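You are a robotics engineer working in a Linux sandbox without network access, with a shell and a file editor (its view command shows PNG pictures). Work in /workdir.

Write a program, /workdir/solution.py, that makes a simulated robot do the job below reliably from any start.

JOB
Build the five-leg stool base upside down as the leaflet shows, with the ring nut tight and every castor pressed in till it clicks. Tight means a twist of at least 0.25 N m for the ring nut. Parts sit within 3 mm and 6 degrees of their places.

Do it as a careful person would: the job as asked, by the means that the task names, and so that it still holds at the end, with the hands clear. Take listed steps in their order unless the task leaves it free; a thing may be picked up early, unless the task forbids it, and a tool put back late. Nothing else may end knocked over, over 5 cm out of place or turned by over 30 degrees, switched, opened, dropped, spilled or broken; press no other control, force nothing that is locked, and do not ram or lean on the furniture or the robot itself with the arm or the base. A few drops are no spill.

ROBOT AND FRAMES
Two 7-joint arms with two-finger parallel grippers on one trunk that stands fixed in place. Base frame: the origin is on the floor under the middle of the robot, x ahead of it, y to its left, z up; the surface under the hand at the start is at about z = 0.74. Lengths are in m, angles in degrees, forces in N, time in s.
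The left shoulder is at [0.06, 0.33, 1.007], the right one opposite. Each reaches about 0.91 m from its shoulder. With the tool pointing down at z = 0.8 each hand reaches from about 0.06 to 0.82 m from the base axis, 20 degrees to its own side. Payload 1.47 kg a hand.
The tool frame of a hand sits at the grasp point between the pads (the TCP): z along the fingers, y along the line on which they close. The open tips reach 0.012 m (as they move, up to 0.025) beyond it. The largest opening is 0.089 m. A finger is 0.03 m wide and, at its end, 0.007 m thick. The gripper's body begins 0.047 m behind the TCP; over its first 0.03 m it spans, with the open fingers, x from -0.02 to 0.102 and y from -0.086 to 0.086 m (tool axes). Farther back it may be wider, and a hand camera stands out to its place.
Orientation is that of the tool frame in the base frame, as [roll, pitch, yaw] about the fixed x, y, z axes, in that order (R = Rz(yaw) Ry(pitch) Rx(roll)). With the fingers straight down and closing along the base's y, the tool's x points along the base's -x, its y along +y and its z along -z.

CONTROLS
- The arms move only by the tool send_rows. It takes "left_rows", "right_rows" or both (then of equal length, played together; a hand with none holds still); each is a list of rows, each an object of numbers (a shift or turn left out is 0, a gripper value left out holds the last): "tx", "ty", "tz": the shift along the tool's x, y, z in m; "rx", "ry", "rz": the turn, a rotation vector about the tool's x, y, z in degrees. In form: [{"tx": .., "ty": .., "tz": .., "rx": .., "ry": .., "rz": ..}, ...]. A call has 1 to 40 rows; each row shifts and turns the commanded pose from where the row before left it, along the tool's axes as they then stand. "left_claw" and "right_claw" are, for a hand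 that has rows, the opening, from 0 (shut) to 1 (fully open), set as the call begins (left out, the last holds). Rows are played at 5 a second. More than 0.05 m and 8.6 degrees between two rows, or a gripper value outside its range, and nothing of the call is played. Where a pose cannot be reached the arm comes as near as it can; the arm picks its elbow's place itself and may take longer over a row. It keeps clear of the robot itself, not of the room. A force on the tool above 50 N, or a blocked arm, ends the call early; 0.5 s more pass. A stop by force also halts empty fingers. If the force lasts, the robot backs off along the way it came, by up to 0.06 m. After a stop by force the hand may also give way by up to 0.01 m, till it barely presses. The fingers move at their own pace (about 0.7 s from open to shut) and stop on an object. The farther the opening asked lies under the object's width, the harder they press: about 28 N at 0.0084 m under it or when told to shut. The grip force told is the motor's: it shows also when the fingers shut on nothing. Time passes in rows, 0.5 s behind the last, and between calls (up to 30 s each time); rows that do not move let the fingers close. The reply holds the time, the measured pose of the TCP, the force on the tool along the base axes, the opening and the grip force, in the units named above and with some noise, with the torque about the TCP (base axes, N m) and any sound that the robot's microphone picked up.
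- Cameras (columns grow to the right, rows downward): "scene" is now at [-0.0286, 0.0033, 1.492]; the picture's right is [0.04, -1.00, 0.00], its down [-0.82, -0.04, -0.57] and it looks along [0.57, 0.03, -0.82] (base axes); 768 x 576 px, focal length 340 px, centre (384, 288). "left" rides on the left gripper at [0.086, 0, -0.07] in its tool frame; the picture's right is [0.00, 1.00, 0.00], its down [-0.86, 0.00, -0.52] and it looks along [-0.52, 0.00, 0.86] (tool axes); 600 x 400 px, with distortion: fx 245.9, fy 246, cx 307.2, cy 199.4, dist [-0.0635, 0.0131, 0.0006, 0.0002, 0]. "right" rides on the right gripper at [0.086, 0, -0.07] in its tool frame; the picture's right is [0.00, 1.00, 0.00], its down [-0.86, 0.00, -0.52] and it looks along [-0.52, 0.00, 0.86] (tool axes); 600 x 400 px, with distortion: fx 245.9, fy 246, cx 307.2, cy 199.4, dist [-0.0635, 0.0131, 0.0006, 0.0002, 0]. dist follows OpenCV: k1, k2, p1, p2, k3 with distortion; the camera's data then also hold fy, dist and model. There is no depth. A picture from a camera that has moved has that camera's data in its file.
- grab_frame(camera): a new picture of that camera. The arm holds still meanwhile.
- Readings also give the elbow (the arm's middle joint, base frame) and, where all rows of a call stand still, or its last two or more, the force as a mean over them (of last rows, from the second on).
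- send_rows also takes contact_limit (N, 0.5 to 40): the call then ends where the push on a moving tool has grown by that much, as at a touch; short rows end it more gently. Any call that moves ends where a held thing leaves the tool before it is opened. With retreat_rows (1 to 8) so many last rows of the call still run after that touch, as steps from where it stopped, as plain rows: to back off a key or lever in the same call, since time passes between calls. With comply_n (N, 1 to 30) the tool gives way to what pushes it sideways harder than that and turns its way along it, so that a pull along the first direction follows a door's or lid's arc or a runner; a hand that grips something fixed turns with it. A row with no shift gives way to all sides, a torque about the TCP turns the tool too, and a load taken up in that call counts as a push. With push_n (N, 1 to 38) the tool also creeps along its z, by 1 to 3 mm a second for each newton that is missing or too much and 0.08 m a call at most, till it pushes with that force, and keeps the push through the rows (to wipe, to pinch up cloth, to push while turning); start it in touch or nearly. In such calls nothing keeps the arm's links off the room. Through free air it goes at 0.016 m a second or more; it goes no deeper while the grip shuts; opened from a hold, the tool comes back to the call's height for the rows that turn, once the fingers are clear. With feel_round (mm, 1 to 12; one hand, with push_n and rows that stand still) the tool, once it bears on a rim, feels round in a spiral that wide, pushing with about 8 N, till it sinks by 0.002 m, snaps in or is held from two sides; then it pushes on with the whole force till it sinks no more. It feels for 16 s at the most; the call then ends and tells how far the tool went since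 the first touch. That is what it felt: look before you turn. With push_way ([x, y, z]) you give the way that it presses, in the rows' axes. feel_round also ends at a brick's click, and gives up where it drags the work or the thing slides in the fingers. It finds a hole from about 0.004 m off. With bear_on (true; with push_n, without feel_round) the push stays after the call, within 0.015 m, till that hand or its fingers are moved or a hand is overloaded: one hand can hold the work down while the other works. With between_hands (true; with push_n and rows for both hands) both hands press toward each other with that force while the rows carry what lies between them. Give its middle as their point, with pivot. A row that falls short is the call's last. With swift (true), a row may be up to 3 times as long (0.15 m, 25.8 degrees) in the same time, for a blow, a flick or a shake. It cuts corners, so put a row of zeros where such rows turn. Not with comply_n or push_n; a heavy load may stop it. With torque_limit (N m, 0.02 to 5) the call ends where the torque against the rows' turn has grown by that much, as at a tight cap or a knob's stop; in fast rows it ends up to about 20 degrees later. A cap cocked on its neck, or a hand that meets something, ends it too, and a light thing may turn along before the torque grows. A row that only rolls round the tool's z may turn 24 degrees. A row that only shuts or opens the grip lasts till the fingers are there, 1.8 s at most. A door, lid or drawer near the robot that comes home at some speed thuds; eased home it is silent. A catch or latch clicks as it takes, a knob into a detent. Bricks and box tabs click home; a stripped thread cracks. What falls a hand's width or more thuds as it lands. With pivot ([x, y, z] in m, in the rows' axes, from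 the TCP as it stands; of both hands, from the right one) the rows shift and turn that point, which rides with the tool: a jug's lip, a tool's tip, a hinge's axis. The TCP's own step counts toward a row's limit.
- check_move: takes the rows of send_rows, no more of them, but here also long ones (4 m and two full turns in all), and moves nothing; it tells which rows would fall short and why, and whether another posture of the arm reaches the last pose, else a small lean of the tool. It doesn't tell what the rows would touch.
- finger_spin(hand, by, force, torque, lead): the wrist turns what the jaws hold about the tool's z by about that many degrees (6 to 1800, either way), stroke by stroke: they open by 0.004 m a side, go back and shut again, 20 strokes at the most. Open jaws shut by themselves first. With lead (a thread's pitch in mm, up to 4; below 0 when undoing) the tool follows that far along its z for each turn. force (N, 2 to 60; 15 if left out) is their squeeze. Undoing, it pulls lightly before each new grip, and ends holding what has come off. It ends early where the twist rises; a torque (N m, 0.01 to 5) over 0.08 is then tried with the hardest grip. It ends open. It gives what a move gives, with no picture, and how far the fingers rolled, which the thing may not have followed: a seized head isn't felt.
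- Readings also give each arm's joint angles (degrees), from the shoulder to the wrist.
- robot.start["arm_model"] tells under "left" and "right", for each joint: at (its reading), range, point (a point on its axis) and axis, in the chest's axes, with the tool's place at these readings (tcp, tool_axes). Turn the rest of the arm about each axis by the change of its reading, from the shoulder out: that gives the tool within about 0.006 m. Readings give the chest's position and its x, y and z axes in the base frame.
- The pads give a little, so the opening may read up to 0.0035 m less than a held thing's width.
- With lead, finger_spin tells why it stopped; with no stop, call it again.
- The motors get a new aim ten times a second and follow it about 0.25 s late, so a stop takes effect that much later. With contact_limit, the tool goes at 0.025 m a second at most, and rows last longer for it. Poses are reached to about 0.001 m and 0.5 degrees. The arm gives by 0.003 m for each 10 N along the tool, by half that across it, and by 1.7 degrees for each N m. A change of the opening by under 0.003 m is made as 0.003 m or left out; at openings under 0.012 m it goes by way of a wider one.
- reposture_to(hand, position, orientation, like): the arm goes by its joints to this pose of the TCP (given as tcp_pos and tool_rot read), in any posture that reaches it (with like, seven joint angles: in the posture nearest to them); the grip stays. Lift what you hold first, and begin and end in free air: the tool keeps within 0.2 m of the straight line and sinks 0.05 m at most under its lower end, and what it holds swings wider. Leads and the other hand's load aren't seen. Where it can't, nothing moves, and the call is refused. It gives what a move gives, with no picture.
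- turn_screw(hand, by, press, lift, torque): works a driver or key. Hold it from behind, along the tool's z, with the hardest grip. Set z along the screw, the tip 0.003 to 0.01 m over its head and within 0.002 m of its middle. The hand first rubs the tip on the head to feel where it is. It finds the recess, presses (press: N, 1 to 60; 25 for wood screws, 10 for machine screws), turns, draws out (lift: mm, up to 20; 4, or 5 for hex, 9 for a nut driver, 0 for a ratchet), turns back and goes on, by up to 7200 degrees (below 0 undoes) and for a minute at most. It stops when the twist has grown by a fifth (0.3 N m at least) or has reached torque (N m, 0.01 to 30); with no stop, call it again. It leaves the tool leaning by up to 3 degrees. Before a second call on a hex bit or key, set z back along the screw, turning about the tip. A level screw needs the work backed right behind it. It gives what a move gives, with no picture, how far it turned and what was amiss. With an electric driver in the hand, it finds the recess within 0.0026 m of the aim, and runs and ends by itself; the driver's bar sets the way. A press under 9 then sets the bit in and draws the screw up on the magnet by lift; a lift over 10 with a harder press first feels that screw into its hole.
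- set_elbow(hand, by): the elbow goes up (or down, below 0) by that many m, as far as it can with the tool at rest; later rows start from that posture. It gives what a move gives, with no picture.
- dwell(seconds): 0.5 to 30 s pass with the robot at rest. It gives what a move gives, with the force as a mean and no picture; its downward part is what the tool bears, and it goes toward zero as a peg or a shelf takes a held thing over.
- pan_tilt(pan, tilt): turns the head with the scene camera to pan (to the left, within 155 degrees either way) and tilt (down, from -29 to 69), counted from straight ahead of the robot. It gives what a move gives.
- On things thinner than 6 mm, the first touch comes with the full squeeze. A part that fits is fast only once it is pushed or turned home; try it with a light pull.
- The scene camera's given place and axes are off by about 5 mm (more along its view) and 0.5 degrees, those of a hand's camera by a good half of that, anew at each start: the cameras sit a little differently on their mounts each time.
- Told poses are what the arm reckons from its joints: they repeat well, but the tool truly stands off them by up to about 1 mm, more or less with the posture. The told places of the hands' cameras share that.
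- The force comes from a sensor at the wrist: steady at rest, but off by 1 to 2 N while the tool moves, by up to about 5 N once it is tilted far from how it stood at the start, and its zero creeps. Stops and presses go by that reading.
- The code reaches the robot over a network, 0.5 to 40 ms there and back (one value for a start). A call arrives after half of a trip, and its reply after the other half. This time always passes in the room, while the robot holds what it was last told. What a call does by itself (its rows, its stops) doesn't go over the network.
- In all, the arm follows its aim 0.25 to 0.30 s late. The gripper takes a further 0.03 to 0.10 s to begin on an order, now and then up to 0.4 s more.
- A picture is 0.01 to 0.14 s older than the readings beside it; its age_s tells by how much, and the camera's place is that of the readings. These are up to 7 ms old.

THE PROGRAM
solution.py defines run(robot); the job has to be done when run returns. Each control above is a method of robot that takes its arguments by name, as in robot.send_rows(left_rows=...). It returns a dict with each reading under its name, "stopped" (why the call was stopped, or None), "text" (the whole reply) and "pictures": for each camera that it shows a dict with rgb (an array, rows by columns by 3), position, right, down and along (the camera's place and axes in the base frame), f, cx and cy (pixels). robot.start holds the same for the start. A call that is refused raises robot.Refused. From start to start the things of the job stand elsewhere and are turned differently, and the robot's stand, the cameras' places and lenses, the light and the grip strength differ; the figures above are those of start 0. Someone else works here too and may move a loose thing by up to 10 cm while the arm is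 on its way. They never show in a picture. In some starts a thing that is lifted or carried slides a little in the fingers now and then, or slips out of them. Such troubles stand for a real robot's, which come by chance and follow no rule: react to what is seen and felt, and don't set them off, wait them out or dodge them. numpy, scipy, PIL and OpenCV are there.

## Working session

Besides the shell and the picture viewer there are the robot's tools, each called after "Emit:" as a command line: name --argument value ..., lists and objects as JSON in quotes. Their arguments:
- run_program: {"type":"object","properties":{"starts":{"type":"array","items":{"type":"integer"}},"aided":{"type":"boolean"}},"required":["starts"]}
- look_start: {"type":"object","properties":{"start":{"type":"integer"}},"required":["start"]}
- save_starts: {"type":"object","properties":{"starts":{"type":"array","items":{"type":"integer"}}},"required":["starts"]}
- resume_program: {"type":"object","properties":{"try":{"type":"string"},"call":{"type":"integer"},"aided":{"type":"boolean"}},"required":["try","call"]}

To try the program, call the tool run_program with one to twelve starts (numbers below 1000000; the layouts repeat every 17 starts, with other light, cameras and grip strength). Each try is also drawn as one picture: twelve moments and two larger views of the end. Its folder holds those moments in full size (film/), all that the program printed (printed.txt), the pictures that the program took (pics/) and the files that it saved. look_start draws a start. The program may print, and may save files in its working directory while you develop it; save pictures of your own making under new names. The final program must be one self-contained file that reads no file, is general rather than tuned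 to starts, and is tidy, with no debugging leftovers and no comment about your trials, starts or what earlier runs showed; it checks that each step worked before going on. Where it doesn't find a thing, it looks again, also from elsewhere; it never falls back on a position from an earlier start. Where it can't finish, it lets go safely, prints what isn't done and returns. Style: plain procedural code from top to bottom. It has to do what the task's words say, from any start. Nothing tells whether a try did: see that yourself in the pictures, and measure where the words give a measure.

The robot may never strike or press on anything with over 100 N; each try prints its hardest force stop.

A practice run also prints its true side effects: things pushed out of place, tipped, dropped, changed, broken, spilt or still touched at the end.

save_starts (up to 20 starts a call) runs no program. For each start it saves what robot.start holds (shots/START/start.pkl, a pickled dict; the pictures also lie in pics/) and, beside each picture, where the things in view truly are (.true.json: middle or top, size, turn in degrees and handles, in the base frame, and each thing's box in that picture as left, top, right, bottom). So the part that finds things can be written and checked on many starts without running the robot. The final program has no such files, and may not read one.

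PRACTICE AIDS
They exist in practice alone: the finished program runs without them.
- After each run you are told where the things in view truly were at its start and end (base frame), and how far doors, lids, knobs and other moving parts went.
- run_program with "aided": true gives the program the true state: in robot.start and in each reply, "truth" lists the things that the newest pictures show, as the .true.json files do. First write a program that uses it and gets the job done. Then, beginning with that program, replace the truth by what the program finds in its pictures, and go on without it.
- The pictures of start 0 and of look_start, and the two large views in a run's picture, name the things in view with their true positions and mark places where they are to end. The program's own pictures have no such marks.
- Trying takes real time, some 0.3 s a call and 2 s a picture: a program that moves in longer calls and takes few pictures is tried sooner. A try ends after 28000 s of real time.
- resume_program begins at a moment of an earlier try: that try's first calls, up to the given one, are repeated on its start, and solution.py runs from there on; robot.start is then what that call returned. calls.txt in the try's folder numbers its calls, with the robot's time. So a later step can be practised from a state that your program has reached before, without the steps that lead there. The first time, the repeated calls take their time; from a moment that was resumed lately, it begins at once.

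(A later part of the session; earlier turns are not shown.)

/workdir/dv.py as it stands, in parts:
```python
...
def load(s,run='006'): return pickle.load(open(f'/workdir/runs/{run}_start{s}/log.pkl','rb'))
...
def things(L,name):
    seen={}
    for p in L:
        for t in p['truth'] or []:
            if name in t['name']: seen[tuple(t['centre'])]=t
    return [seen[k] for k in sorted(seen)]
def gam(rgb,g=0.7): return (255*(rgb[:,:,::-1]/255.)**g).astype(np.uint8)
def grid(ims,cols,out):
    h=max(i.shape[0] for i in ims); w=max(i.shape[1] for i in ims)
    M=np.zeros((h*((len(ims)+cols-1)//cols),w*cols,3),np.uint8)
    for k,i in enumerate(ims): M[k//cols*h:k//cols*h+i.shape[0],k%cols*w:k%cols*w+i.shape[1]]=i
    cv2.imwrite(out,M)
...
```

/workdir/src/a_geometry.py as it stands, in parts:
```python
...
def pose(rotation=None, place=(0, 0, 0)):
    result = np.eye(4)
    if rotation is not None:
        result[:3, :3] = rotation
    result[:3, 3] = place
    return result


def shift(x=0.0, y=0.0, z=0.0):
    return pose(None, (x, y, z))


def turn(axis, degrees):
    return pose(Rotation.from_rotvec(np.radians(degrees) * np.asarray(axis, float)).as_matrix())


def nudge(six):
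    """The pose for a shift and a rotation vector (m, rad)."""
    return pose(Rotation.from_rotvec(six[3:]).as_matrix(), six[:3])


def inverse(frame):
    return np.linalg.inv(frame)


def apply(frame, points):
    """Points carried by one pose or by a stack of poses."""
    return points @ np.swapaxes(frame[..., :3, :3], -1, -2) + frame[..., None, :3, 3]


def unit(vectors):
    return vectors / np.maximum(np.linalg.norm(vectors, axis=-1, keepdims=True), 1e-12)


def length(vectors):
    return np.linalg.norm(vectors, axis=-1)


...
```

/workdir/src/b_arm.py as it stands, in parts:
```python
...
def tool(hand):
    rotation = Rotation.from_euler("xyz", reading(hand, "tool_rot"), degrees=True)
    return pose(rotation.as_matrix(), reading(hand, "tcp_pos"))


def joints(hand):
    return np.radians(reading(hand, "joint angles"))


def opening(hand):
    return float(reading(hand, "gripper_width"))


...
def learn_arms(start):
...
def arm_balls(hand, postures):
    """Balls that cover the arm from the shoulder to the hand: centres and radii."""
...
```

View /workdir/v/a.png

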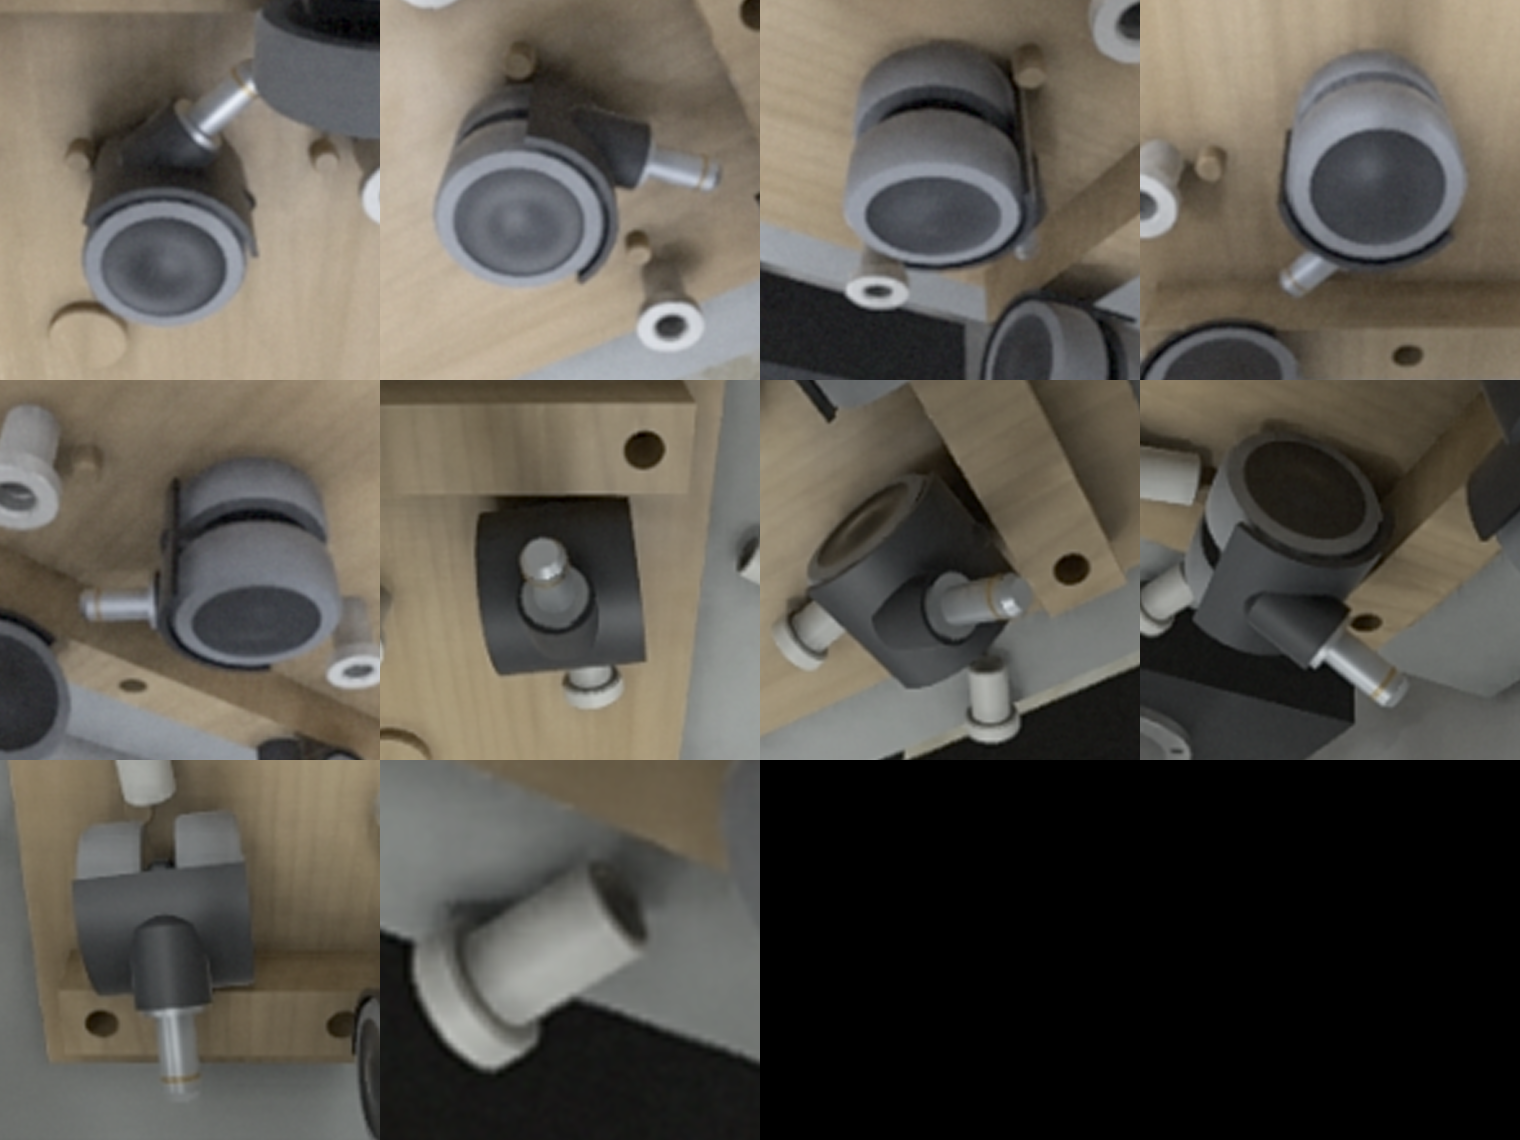

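```bash
cd /workdir; cat > src/c_shapes.py <<'EOF'
# ---------------------------------------------------------------- solid models (sizes in mm)

def drum(paint, radius, low, high, bore=0.0, top=None, arc=(0, 360), at=np.eye(4)):
    """A round piece about z, tapering to the radius top; a piece without paint is a cut."""
    top = radius if top is None else top

    def holds(p):
        rho = np.hypot(p[..., 0], p[..., 1])
        outer = radius + (top - radius) * (p[..., 2] - low) / (high - low)
        inside = (p[..., 2] > low) & (p[..., 2] < high) & (rho < outer) & (rho >= bore)
        if arc[1] - arc[0] < 360:
            inside &= (np.degrees(np.arctan2(p[..., 1], p[..., 0])) - arc[0]) % 360 < arc[1] - arc[0]
        return inside

    def rim(r, z, degrees):
        angle = np.radians(degrees)
        return np.stack([r * np.cos(angle), r * np.sin(angle), z + 0 * angle], -1)

    curves = []
    for r, z in ((radius, low), (top, high), (bore, low), (bore, high)):
        if r > 0:
            count = int((arc[1] - arc[0]) / 360 * (16 + 2.2 * r)) + 1
            degrees = arc[0] + (arc[1] - arc[0]) * (np.arange(count) + 0.5) / count
            curves.append((rim(r, z, degrees), rim(1, 0, degrees + 90)))
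    if arc[1] - arc[0] < 360:
        curves += [line(rim(r, low, end), rim(r, high, end)) for r in (radius, bore) for end in arc]
    return {"paint": paint, "at": at, "holds": holds, "curves": curves, "side": (radius, top, low, high)}


def brick(paint, start, end, half, low, high, half_end=None, high_end=None, at=np.eye(4)):
    """A block along x that may narrow and slope toward its end."""
    half_end = half if half_end is None else half_end
    high_end = high if high_end is None else high_end

    def holds(p):
        share = (p[..., 0] - start) / (end - start)
        return ((share > 0) & (share < 1) & (np.abs(p[..., 1]) < half + (half_end - half) * share)
                & (p[..., 2] > low) & (p[..., 2] < high + (high_end - high) * share))

    faces = [np.array([[x, -y, low], [x, y, low], [x, y, z], [x, -y, z]], float)
             for x, y, z in ((start, half, high), (end, half_end, high_end))]
    curves = [line(faces[0][k], faces[1][k]) for k in range(4)]
    curves += [line(face[k], face[k - 1]) for face in faces for k in range(4)]
    return {"paint": paint, "at": at, "holds": holds, "curves": curves, "side": None}


def line(a, b):
    count = int(np.sqrt(length(b - a)) * 1.3 + 0.37) + 1
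    share = (np.arange(count)[:, None] + 0.7) / (count + 0.4)
    return a + (b - a) * share, np.tile(unit(b - a), (count, 1))


def paint_at(pieces, points):
    """For each point the index of the piece that it lies in, or -1."""
    result = np.full(points.shape[:-1], -1, np.int8)
    for index, piece in enumerate(pieces):
        local = (points - piece["at"][:3, 3].astype(points.dtype)) @ piece["at"][:3, :3].astype(points.dtype)
        result[piece["holds"](local)] = index if piece["paint"] else -1
    return result


def build(pieces):
    """A model in metres: its sharp edges, round sides, distance field and surface points."""
    points = np.vstack([apply(p["at"], curve[0]) for p in pieces for curve in p["curves"]])
    tangents = np.vstack([curve[1] @ p["at"][:3, :3].T for p in pieces for curve in p["curves"]])
    across = unit(np.cross(tangents, [0.21, 0.37, 0.9]))
    angle = np.radians(np.arange(0, 360, 15))[:, None, None]
    around = np.cos(angle) * across + np.sin(angle) * np.cross(tangents, across)
    free = paint_at(pieces, points + 0.25 * around) < 0
    sharp = (free.mean(0) > 0.57) & (free.mean(0) < 0.92)
    outward = unit((around * free[..., None]).sum(0))

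    corner = np.floor(points.min(0)) - 3.5
    cells = np.indices(np.ceil(points.max(0) + 4 - corner).astype(int), np.float32)
    index = paint_at(pieces, np.moveaxis(cells, 0, -1) + corner.astype(np.float32))
    solid = index >= 0
    field = np.where(solid, 0.5 - ndimage.distance_transform_edt(solid),
                     ndimage.distance_transform_edt(~solid) - 0.5).astype(np.float32)
    skin = np.argwhere(field == -0.5)
    skin = skin[np.random.default_rng(0).permutation(len(skin))]
    slope = np.gradient(ndimage.gaussian_filter(field, 1.2))
    normals = unit(np.stack([axis[tuple(skin.T)] for axis in slope], 1))
    spread = np.sort(np.unique(skin // 4, axis=0, return_index=True)[1])
    return {
        "edges": points[sharp] / 1000, "tangents": tangents[sharp], "outward": outward[sharp],
        "sides": [(p["at"], *p["side"]) for p in pieces if p["side"] and p["paint"]],
        "corner": corner / 1000, "field": field / 1000,
        "skin": (skin + corner + 0.5 * normals)[spread] / 1000, "normals": normals[spread],
        "paints": np.array([pieces[k]["paint"] for k in index[tuple(skin[spread].T)]]),
    }


def distance_to(model, points):
    """Signed distance of points (in the model's frame) from its surface."""
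    cells = (points - model["corner"]) * 1000
    inner = np.clip(cells, 0, np.array(model["field"].shape) - 1)
    near = model["field"][tuple(np.moveaxis(np.rint(inner).astype(int), -1, 0))]
    return near + length(cells - inner) / 1000


def outline(model, eye):
    """All edges of a model and the horizons of its round sides as seen from eye."""
    points, tangents, outward = [model["edges"]], [model["tangents"]], [model["outward"]]
    for at, radius, top, low, high in model["sides"]:
        local = (eye * 1000 - at[:3, 3]) @ at[:3, :3]
        level = radius + (top - radius) * (local[2] - low) / (high - low)
        swing = np.arccos(np.clip(level / max(np.hypot(local[0], local[1]), 1e-6), -1, 1))
        for angle in np.arctan2(local[1], local[0]) + np.array([swing, -swing]):
            ray = np.array([np.cos(angle), np.sin(angle), 0])
            along, direction = line(radius * ray + low * Z, top * ray + high * Z)
            points.append(apply(at, along) / 1000)
            tangents.append(direction @ at[:3, :3].T)
            outward.append(np.tile(at[:3, :3] @ ray, (len(along), 1)))
    return np.vstack(points), np.vstack(tangents), np.vstack(outward)
EOF
cat > src/e_sight.py <<'EOF'
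# ---------------------------------------------------------------- pictures

def tip_reach(width):
    """How far the fingertips stand beyond the TCP at this opening."""
    return np.sqrt(0.055 ** 2 - (0.0355 - (FULL_OPENING - width) / 2) ** 2) - 0.030


def hand_boxes(width):
    """Boxes (middles and half sizes, tool frame) that cover the fingers, the body and the camera."""
    half, tip = width / 2, tip_reach(width)
    spans = []
    for side in (1, -1):
        for x, inner, outer, back, front in ((0.015, half, half + 0.007, tip - 0.022, tip),
                                             (0.015, half, half + 0.012, tip - 0.047, tip - 0.022),
                                             (0.016, half, half + 0.04, tip - 0.075, tip - 0.047),
                                             (0.018, 0.02, 0.055 + half / 2, -0.1, tip - 0.075)):
            spans.append([(-x, x), sorted((side * inner, side * outer)), (back, front)])
    spans.append([(-0.022, 0.022), (-0.03, 0.03), (-0.09, -0.047)])
    spans.append([(-0.04, 0.04), (-0.05, 0.05), (-0.17, -0.077)])
    spans.append([(0.062, 0.104), (-0.02, 0.02), (-0.11, -0.047)])
    spans = np.array(spans)
    return spans.mean(2), (spans[..., 1] - spans[..., 0]) / 2


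def camera_of(view):
    """The camera's true pose: the told one, put right by what was learnt of its mount."""
    return view["told"] @ ROBOT["mount"][view["camera"]]


def make_view(camera, picture):
    axes = np.array([picture["right"], picture["down"], picture["along"]]).T
    told = pose(Rotation.from_matrix(axes).as_matrix(), picture["position"])
    rgb = cv2.GaussianBlur(picture["rgb"].astype(np.float32), (0, 0), 0.7)
    slopes = [cv2.Sobel(rgb, cv2.CV_32F, dx, 1 - dx, scale=1 / 8) for dx in (1, 0)]
    return {
        "camera": camera, "told": told, "rgb": rgb, "slopes": slopes,
        "grain": float(np.median(np.abs(slopes[0]))) + 0.25,
        "focus": np.array([picture["f"], picture.get("fy", picture["f"])]),
        "centre": np.array([picture["cx"], picture["cy"]]) + PIXEL_SHIFT,
        "lens": picture.get("dist", np.zeros(5)),
        "hands": {hand: (tool(hand), opening(hand), joints(hand)) for hand in HANDS},
    }


PIXEL_SHIFT = -0.5


def pixels(view, points):
    """Where points, given in the camera's frame, show in its picture."""
    depth = np.maximum(points[..., 2], 1e-3)
    x, y = np.clip(points[..., 0] / depth, -2, 2), np.clip(points[..., 1] / depth, -2, 2)
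    k1, k2, p1, p2, k3 = view["lens"]
    r2 = x * x + y * y
    gain = 1 + r2 * (k1 + r2 * (k2 + r2 * k3))
    bent = np.stack([x * gain + 2 * p1 * x * y + p2 * (r2 + 2 * x * x),
                     y * gain + p1 * (r2 + 2 * y * y) + 2 * p2 * x * y], -1)
    return bent * view["focus"] + view["centre"]


def in_picture(view, spots, margin=3):
    rows, columns = view["rgb"].shape[:2]
    return ((spots > margin) & (spots < np.array([columns, rows]) - 1 - margin)).all(-1)


def sample(image, spots):
    """The image's values at a two-dimensional array of pixel places."""
    return cv2.remap(image, spots.astype(np.float32), None, cv2.INTER_LINEAR, borderMode=cv2.BORDER_REPLICATE)


def behind_hands(view, points, margin=0.0015):
    """Which points (base frame) are hidden from the camera by a hand or an arm."""
    eye = camera_of(view)[:3, 3]
    hidden = np.zeros(len(points), bool)
    for hand, (frame, width, posture) in view["hands"].items():
        middles, halves = hand_boxes(width)
        if hand == view["camera"]:
            middles, halves = middles[:-1], halves[:-1]
        else:
            centres, radii = arm_balls(hand, posture[None])
            rays = points - eye
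            share = np.clip((centres[0] - eye) @ rays.T / (rays * rays).sum(1), 0, 1)
            hidden |= (length(eye + share[..., None] * rays - centres[0][:, None]) < radii[:, None] + 0.01).any(0)
        start = apply(inverse(frame), eye[None])
        rays = apply(inverse(frame), points) - start + 1e-9
        ends = [(middles[:, None] + side * (halves[:, None] + margin) - start) / rays for side in (1, -1)]
        enter, leave = np.minimum(*ends).max(2), np.maximum(*ends).min(2)
        hidden |= ((enter < leave) & (enter < 1) & (leave > 0)).any(0)
    return hidden


RAY_STEPS = np.concatenate([np.arange(0.001, 0.012, 0.0012), np.geomspace(0.013, 0.16, 26)])[:, None, None]


def behind_parts(eye, points, parts):
    """Which points (base frame) are hidden from eye by these parts."""
    hidden = np.zeros(len(points), bool)
    if len(points):
        trail = points + RAY_STEPS * unit(eye - points)
        low, high = trail.min((0, 1)), trail.max((0, 1))
        for part in parts:
            model = MODELS[part["kind"]]
            skin = apply(part["pose"], model["skin"][:80])
            if (skin.max(0) > low - 0.01).all() and (skin.min(0) < high + 0.01).all():
                hidden |= (distance_to(model, apply(inverse(part["pose"]), trail)) < 0).any(0)
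    return hidden


def seen_edges(view, kind, seen_at, others):
    """The visible edge points (part's frame) of a part that stands at seen_at in the camera's frame."""
    camera = camera_of(view)
    model, frame = MODELS[kind], camera @ seen_at
    points, tangents, outward = outline(model, inverse(seen_at)[:3, 3])
    local = apply(seen_at, points)
    keep = in_picture(view, pixels(view, local)) & (local[:, 2] > 0.03)
    keep &= np.abs(np.sum(unit(local) * (tangents @ seen_at[:3, :3].T), 1)) < 0.94
    keep &= distance_to(model, points) < 0.0012
    lifted = apply(frame, points + 0.0009 * outward)
    keep[keep] = ~behind_hands(view, apply(frame, points[keep]))
    keep[keep] = ~behind_parts(camera[:3, 3], lifted[keep], [{"kind": kind, "pose": frame}, *others])
    return points[keep], tangents[keep], keep


def find_edges(view, spots, normals, reach):
    """Along each normal: where the picture has edges (pixels from the spot) and how clear they are."""
    step = 0.5 if reach < 6 else 1.0
    offsets = np.arange(-reach - step, reach + 1.5 * step, step)
    sideways = normals[:, ::-1] * [1, -1]
    trail = spots[:, None] + offsets[:, None] * normals[:, None]
    dx, dy = (sum(sample(slope, trail + aside * sideways[:, None]) for aside in (-1.3, 0, 1.3)) / 3
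              for slope in view["slopes"])
    across = length(dx * normals[:, None, None, 0] + dy * normals[:, None, None, 1]) / np.sqrt(3)
    along = length(dx * sideways[:, None, None, 0] + dy * sideways[:, None, None, 1]) / np.sqrt(3)
    before, here, after = across[:, :-2], across[:, 1:-1], across[:, 2:]
    peak = (here > before) & (here >= after)
    places = offsets[1:-1] + step * 0.5 * (after - before) / np.maximum(2 * here - before - after, 1e-6) * peak
    clear = np.maximum(0, here - 1.2 * along[:, 1:-1] - 1.3 * view["grain"])
    return places, peak * clear / (clear + 2.5)


def align(sightings, place, spread, reaches=(8, 4, 2.5)):
    """Fit models' edges to pictures.

    A sighting is (view, kind, parts that may hide it); place(values) gives, for each sighting, the
    part's pose in the camera's frame; spread is how far each value is expected to be from zero.
    Returns the values, the share of edge points that the pictures bear out, and their number.
    """
    spread = np.array(spread, float)
    values = np.zeros(len(spread))
    for reach in reaches:
        poses = place(values)
        trials = [place(values + 1e-5 * change) for change in np.eye(len(values))]
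        rates, places, clear = [], [], []
        for k, (view, kind, others) in enumerate(sightings):
            points, tangents, _ = seen_edges(view, kind, poses[k], others)
            if len(points) == 0:
                continue
            spots = pixels(view, apply(poses[k], points))
            normals = unit(pixels(view, apply(poses[k], points + 1e-4 * tangents)) - spots)[:, ::-1] * [1, -1]
            moved = pixels(view, apply(np.array([trial[k] for trial in trials]), points))
            rates.append(((moved - spots) * normals).sum(2).T / 1e-5)
            found = find_edges(view, spots, normals, reach)
            places.append(found[0])
            clear.append(found[1])
        if not rates:
            return values, 0.0, 0
        rates, places, clear = np.vstack(rates) * spread, np.vstack(places), np.vstack(clear)
        change = np.zeros(len(values))
        for blur in np.geomspace(reach / 2, max(0.6, reach / 8), 10):
            pull = clear * np.exp(-0.5 * ((places - (rates @ change)[:, None]) / blur) ** 2)
            total = pull.sum(1)
            weight = total / (total + 0.2)
            goal = (pull * places).sum(1) / (total + 1e-9)
            weighted = rates.T * weight / 2.0
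            change = np.linalg.solve(weighted @ rates + np.eye(len(values)), weighted @ goal - values / spread)
        values = values + change * spread
    return values, float(weight.mean()), len(weight)


def refit(part, views, spread, reaches=(8, 4, 2.5), others=()):
    """Fit one part's pose to pictures; spread is per base axis, in mm and degrees."""
    middle = shift(*middle_of(part))
    cameras = [inverse(camera_of(view)) @ middle for view in views]
    rest = inverse(middle) @ part["pose"]
    sightings = [(view, part["kind"], others) for view in views]
    spread = np.array(spread) * ([0.001] * 3 + [np.pi / 180] * 3)
    values, share, count = align(sightings, lambda v: cameras @ (nudge(v) @ rest), spread, reaches)
    return {"kind": part["kind"], "pose": middle @ nudge(values) @ rest, "share": share, "count": count}


def middle_of(part):
    return apply(part["pose"], MODELS[part["kind"]]["skin"].mean(0)[None])[0]
EOF
cat > shapes_dev.py <<'EOF'
AXLE=turn(X,90)
def hub_p(R=62,H=50,floor=8,boss=18,top=75,bore=12.5,btop=16.5,neck=7.2,head=13.3,r0=35,r1=47):
    P=[drum('metal',R,0,H),drum('metal',boss,H,top-2,bore),drum('metal',boss,top-2,top,bore,btop)]
    for k in range(5):
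        at=turn(Z,72*k)
        P+=[brick(None,r0,r1,head,floor,H,at=at),brick(None,r1-1,R+1,neck,floor,H,at=at),brick(None,R-2,np.sqrt(R*R-neck*neck),neck,floor,H,at=at)]
    return P
def leg_p(hx=11,head=12.5,hh=40,neck=6.5,root=27,w0=18,w1=10.5,h0=41,h1=27,end=190,sx=201,sr=14,sh=45,sb=8.3,hlow=0):
    return [brick('black',0,hx,head,hlow,hh),brick('black',hx-1,root+1,neck,hlow,hh),brick('black',root,end,w0,0,h0,w1,h1),drum('black',sr,0,sh,sb,at=shift(sx))]
def plate_p(R=57,t=4,cr=25,h=16,bore=19):
    return [drum('brass',R,0,t,bore),drum('brass',cr,t-1,h,bore)]
def nut_p(R=26.5,h=18,bore=18):
    return [drum('orange',R,0,h,bore)]
def insert_p(R=11.5,h=31,t=4,r=8,bore=5.7):
    return [drum('white',r,0,h-t+1,bore),drum('white',R,h-t,h,bore)]
def castor_p(sr=5.2,sl=24,tipr=3.2,tl=3,br=9.5,ax=12,az=58,hr=27.5,hb=25.8,hw=22,a0=170,a1=325,wr=25,w0=4,w1=23.5,cap=19,capw=24):
    at=shift(ax,0,az)@AXLE
    P=[drum('steel',tipr,0,tl,top=sr),drum('steel',sr,tl,sl+1),drum('black',br,sl,az-5),drum(None,hb,-hw,hw,at=at),drum('black',hr,-hw,hw,hb,arc=(a0,a1),at=at),drum('black',wr-5,-w0-1,w0+1,at=at)]
    for s in (at,at@turn(X,180)):
        P+=[drum('tyre',wr,w0,w1,at=s),drum('black',cap,w1-1,capw,at=s)]
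    return P
PF=dict(hub=hub_p,leg=leg_p,plate=plate_p,nut=nut_p,insert=insert_p,castor=castor_p)
EOF
cat >> dv.py <<'EOF'
def views_of(s,run='006'):
    L=load(s,run); st=pickle.load(open(f'/workdir/shots/{s%17}/start.pkl','rb')); learn_arms(st); V=[]
    for c in ('left','right','scene'): ROBOT['mount'][c]=np.eye(4)
    for p in L:
        ROBOT['now']=p.get('now',st); v=make_view(p['hand'],p); v['tag']=p['tag']; v['pic']=p; V.append(v)
    return L,V
def overlay(view,parts,c=None,size=None,px=500,others=()):
    cam=camera_of(view); p=view['pic']
    if c is None: s=px/600; M=np.array([[s,0,0],[0,s,0]]); sh=(px,int(view['rgb'].shape[0]*s))
    else:
        l=apply(inverse(cam),np.array(c)[None])[0]; uv=pixels(view,l); s=px/(size*p['f']/l[2]); M=np.array([[s,0,px/2-s*uv[0]],[0,s,px/2-s*uv[1]]]); sh=(px,px)
    im=cv2.warpAffine(gam(p['rgb']),M,sh,flags=cv2.INTER_CUBIC)
    for part in parts:
        T=inverse(cam)@part['pose']; pts,_,_=seen_edges(view,part['kind'],T,others)
        for u in pixels(view,apply(T,pts))@M[:,:2].T+M[:,2]: cv2.circle(im,(int(u[0]*8),int(u[1]*8)),8,(0,0,255),-1,cv2.LINE_AA,3)
    return im
EOF
cat > t_shape.py <<'EOF'
exec(open('/workdir/dv.py').read()); exec(open('/workdir/shapes_dev.py').read())
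import inspect,os
DIM=json.load(open('dims.json')) if os.path.exists('dims.json') else {}
def dims(k): return {**{n:p.default for n,p in inspect.signature(PF[k]).parameters.items()},**DIM.get(k,{})}
MODELS={}
def rebuild(k): MODELS[k]=build(PF[k](**dims(k)))
def calibrate(hub,V,reaches=(10,5,2.5,2.5)):
    cams=sorted({v['camera'] for v in V}); base=[inverse(camera_of(v)) for v in V]
    def place(x):
        T=hub['pose']@nudge(x[:6]); N={c:inverse(nudge(x[6+6*i:12+6*i])) for i,c in enumerate(cams)}
        return [N[v['camera']]@b@T for v,b in zip(V,base)]
    x,sh,n=align([(v,'hub',()) for v in V],place,[.005,.005,.002,.002,.002,.05]+([.003]*3+[.006]*3)*len(cams),reaches)
    for i,c in enumerate(cams): ROBOT['mount'][c]=ROBOT['mount'][c]@nudge(x[6+6*i:12+6*i])
    hub['pose']=hub['pose']@nudge(x[:6]); return x,sh
def light_model(k,d,ref):
    pieces=PF[k](**d); P=np.vstack([apply(p["at"], c[0]) for p in pieces for c in p["curves"]])
    p0=PF[k](**dims(k)); P0=np.vstack([apply(p["at"], c[0]) for p in p0 for c in p["curves"]])
    from scipy.spatial import cKDTree
    idx=cKDTree(P0).query(ref['edges']*1000)[1]
    return dict(ref,edges=P[idx]/1000,sides=[(p["at"], *p["side"]) for p in pieces if p["side"] and p["paint"]])
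def shapefit(k,groups,names,reach=3,rounds=3,prior=2.0):
    "groups: list of (part, views, mounts, spread)"
    for it in range(rounds):
        rebuild(k); d=dims(k); pert=[light_model(k,{**d,n:d[n]+1e-3},MODELS[k]) for n in names]
        J=[];PL=[];CL=[];nv=len(names)+6*len(groups); spr=[prior*(4 if n in('a0','a1') else 1) for n in names]
        for g,(part,V,mounts,sp) in enumerate(groups):
            ROBOT['mount']=mounts; spr+=list(np.array(sp)*([.001]*3+[np.pi/180]*3)); mid=shift(*middle_of(part))
            for v in V:
                C=inverse(camera_of(v)); T=C@part['pose']; pts,tan,keep=seen_edges(v,k,T,part.get('others',()))
                if not len(pts): continue
                uv=pixels(v,apply(T,pts)); n=unit(pixels(v,apply(T,pts+1e-4*tan))-uv)[:,::-1]*[1,-1]; j=np.zeros((len(pts),nv))
                for i,m in enumerate(pert): j[:,i]=((pixels(v,apply(T,outline(m,inverse(T)[:3,3])[0][keep]))-uv)*n).sum(1)/1e-3
                for i in range(6): j[:,len(names)+6*g+i]=((pixels(v,apply(C@mid@nudge(np.eye(6)[i]*1e-5)@inverse(mid)@part['pose'],pts))-uv)*n).sum(1)/1e-5
                a,b=find_edges(v,uv,n,reach); J.append(j);PL.append(a);CL.append(b)
        spr=np.array(spr); J=np.vstack(J)*spr;PL=np.vstack(PL);CL=np.vstack(CL); ch=np.zeros(nv)
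        for blur in np.geomspace(reach/2,0.5,15):
            pull=CL*np.exp(-.5*((PL-(J@ch)[:,None])/blur)**2); t=pull.sum(1); w=t/(t+.2); goal=(pull*PL).sum(1)/(t+1e-9)
            ch=np.linalg.solve((J.T*w)@J+np.eye(nv),(J.T*w)@goal)
        ch=ch*spr
        DIM[k]={**d,**{n:round(float(d[n]+ch[i]),2)+0.003*(i+1)/20 for i,n in enumerate(names)}}
        for g,(part,V,mounts,sp) in enumerate(groups):
            mid=shift(*middle_of(part)); part['pose']=mid@nudge(ch[len(names)+6*g:][:6])@inverse(mid)@part['pose']
        print(k,'share %.2f rms %.2f'%(w.mean(),np.sqrt((w*(goal-J@(ch/spr))**2).sum()/w.sum())),{n:round(DIM[k][n],2) for n in names})
    rebuild(k); json.dump(DIM,open('dims.json','w'))
EOF
python3 - <<'EOF'
exec(open('/workdir/t_shape.py').read())
t=time.time(); rebuild('hub'); print(time.time()-t,len(MODELS['hub']['edges']),len(MODELS['hub']['skin']))
L,V=views_of(0); h=things(L,'hub')[0]
H=[v for v in V if v['tag']=='hub']
best=None
for a in (0,18,36,54):
    hub=dict(kind='hub',pose=shift(h['centre'][0],h['centre'][1],0.74)@turn(Z,h['yaw']+a))
    t=time.time(); r=refit(hub,H,(3,3,1,.1,.1,3)); print(a,r['share'],time.time()-t)
    if best is None or r['share']>best['share']: best=r
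hub=best; print(calibrate(hub,H))
grid([overlay(v,[hub],middle_of(hub)+[0,0,0.01],0.16,520) for v in H[:6]],3,'v/a.png')
EOF
```

```text
0.5354981422424316 787 4348
0 0.2304323942639829 0.1896989345550537
18 0.28931307918230115 0.18732690811157227
36 0.2340138609768637 0.17929959297180176
54 0.2151979749178047 0.1777358055114746
(array([-0.00065161, -0.00352592, -0.00488487,  0.00039182, -0.00082453,
       -0.00157973, -0.00400866,  0.00066757,  0.00026111,  0.0007972 ,
       -0.00225363,  0.00239965, -0.00194762, -0.00367181,  0.00271708,
        0.00485938, -0.00084229, -0.00076489]), 0.505238180404612)
```

View /workdir/v/a.png

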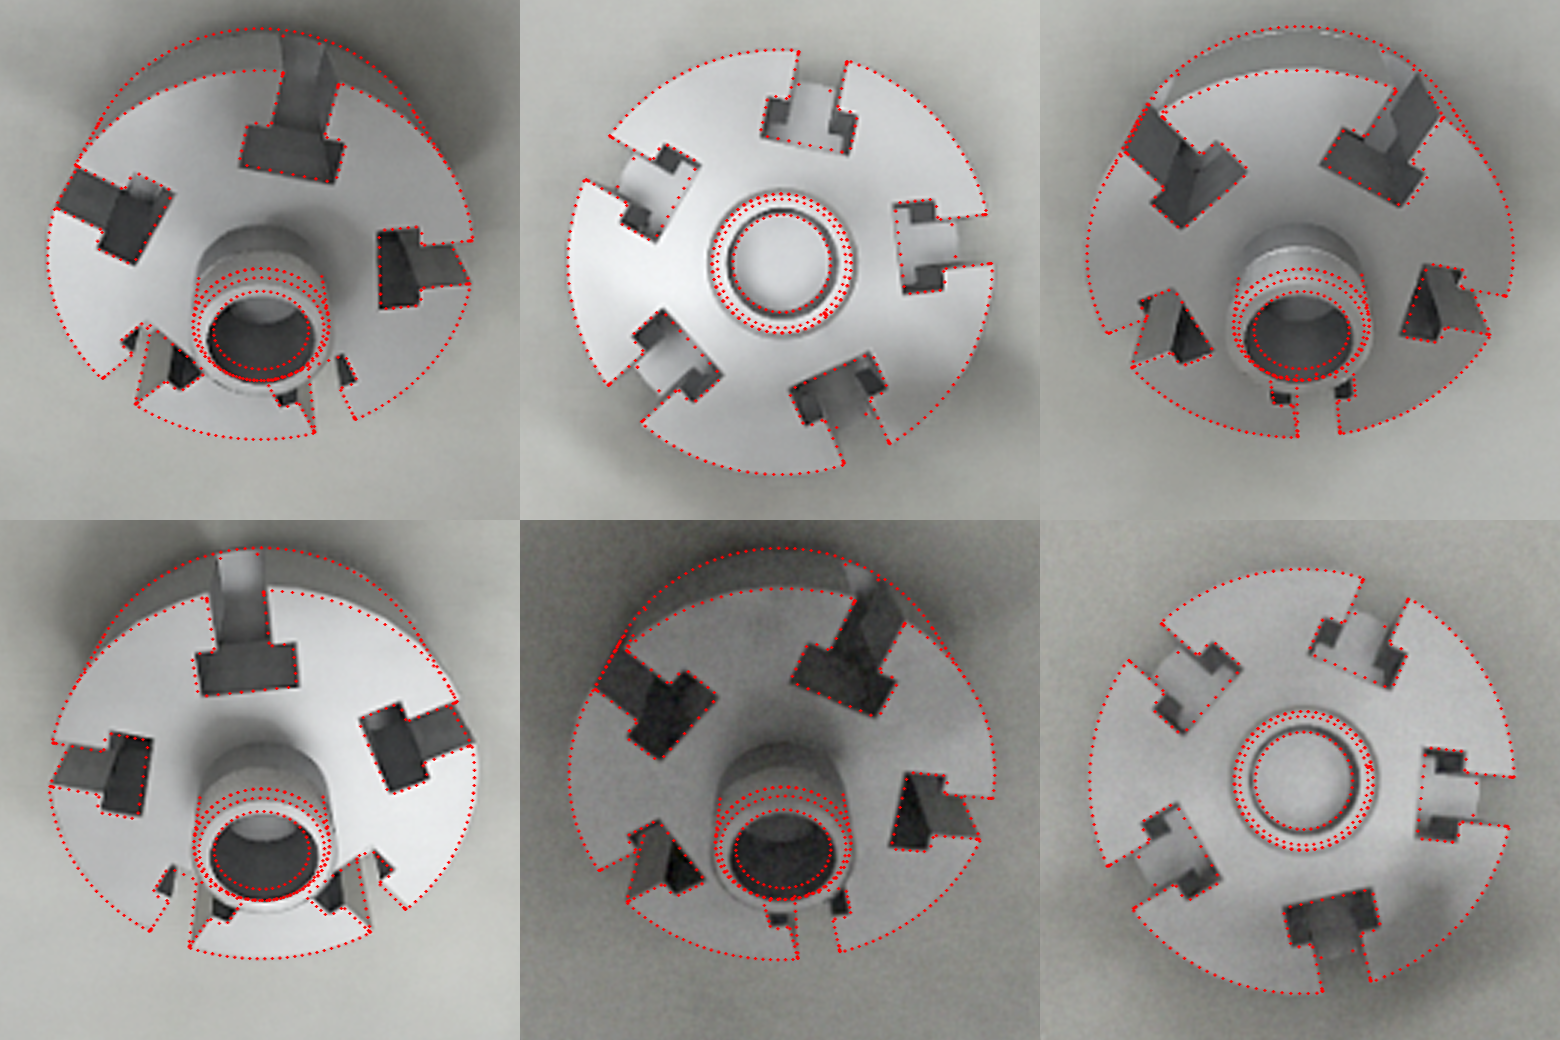

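```bash
cd /workdir && ls -la . src runs v | head -120
```

```text
.:
total 84
drwxr-xr-x  9 agent agent 4096 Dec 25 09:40 .
drwxr-xr-x 22 root  root  4096 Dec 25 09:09 ..
drwxr-xr-x  2 agent agent 4096 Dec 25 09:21 __pycache__
-rw-r--r--  1 agent agent 1904 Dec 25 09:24 armov.py
-rw-r--r--  1 agent agent 2547 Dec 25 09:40 dv.py
-rw-r--r--  1 agent agent 3707 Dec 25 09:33 exp_common.py
-rw-r--r--  1 agent agent 4117 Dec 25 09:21 kin0.py
-rw-r--r--  1 agent agent  571 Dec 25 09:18 mont.py
-rw-r--r--  1 agent agent  807 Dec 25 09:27 ortho0.py
drwxr-xr-x  2 agent agent 4096 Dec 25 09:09 pics
drwxr-xr-x 19 agent agent 4096 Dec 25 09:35 runs
-rw-r--r--  1 agent agent 1551 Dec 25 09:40 shapes_dev.py
drwxr-xr-x 19 agent agent 4096 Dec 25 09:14 shots
-rw-r--r--  1 agent agent  798 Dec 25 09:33 solution.py
drwxr-xr-x  2 agent agent 4096 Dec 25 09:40 src
drwxr-xr-x  3 agent agent 4096 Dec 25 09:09 start0
-rw-r--r--  1 agent agent 1713 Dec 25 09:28 t_room.py
-rw-r--r--  1 agent agent 3321 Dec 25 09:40 t_shape.py
drwxr-xr-x  2 agent agent 4096 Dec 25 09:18 v

runs:
total 76
drwxr-xr-x 19 agent agent 4096 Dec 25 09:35 .
drwxr-xr-x  9 agent agent 4096 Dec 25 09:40 ..
drwxr-xr-x  4 agent agent 4096 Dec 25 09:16 002_start0
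drwxr-xr-x  4 agent agent 4096 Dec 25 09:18 003_start0
drwxr-xr-x  4 agent agent 4096 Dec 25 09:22 004_start0
drwxr-xr-x  4 agent agent 4096 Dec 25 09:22 004_start10
drwxr-xr-x  4 agent agent 4096 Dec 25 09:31 005_start0
drwxr-xr-x  4 agent agent 4096 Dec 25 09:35 006_start0
drwxr-xr-x  4 agent agent 4096 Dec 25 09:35 006_start11
drwxr-xr-x  4 agent agent 4096 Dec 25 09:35 006_start12
drwxr-xr-x  4 agent agent 4096 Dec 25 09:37 006_start13
drwxr-xr-x  4 agent agent 4096 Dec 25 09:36 006_start14
drwxr-xr-x  4 agent agent 4096 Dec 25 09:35 006_start16
drwxr-xr-x  4 agent agent 4096 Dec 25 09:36 006_start2
drwxr-xr-x  4 agent agent 4096 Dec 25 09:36 006_start3
drwxr-xr-x  4 agent agent 4096 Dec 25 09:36 006_start5
drwxr-xr-x  4 agent agent 4096 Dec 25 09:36 006_start7
drwxr-xr-x  4 agent agent 4096 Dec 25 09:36 006_start8
drwxr-xr-x  4 agent agent 4096 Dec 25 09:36 006_start9

src:
total 40
drwxr-xr-x 2 agent agent 4096 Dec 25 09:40 .
drwxr-xr-x 9 agent agent 4096 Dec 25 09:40 ..
-rw-r--r-- 1 agent agent 2033 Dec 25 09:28 a_geometry.py
-rw-r--r-- 1 agent agent 6917 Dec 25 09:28 b_arm.py
-rw-r--r-- 1 agent agent 6043 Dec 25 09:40 c_shapes.py
-rw-r--r-- 1 agent agent 9595 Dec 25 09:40 e_sight.py

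v:
total 15928
drwxr-xr-x 2 agent agent    4096 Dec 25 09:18 .
drwxr-xr-x 9 agent agent    4096 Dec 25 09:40 ..
-rw-r--r-- 1 agent agent 1667224 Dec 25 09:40 a.png
-rw-r--r-- 1 agent agent 2628352 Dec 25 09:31 b.png
-rw-r--r-- 1 agent agent 1713247 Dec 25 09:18 c.png
-rw-r--r-- 1 agent agent  600656 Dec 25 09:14 leaf.png
-rw-r--r-- 1 agent agent 3535610 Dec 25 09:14 m0.png
-rw-r--r-- 1 agent agent 3420194 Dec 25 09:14 m1.png
-rw-r--r-- 1 agent agent 2694695 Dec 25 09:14 m2.png
-rw-r--r-- 1 agent agent   22530 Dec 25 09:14 truth.txt
```

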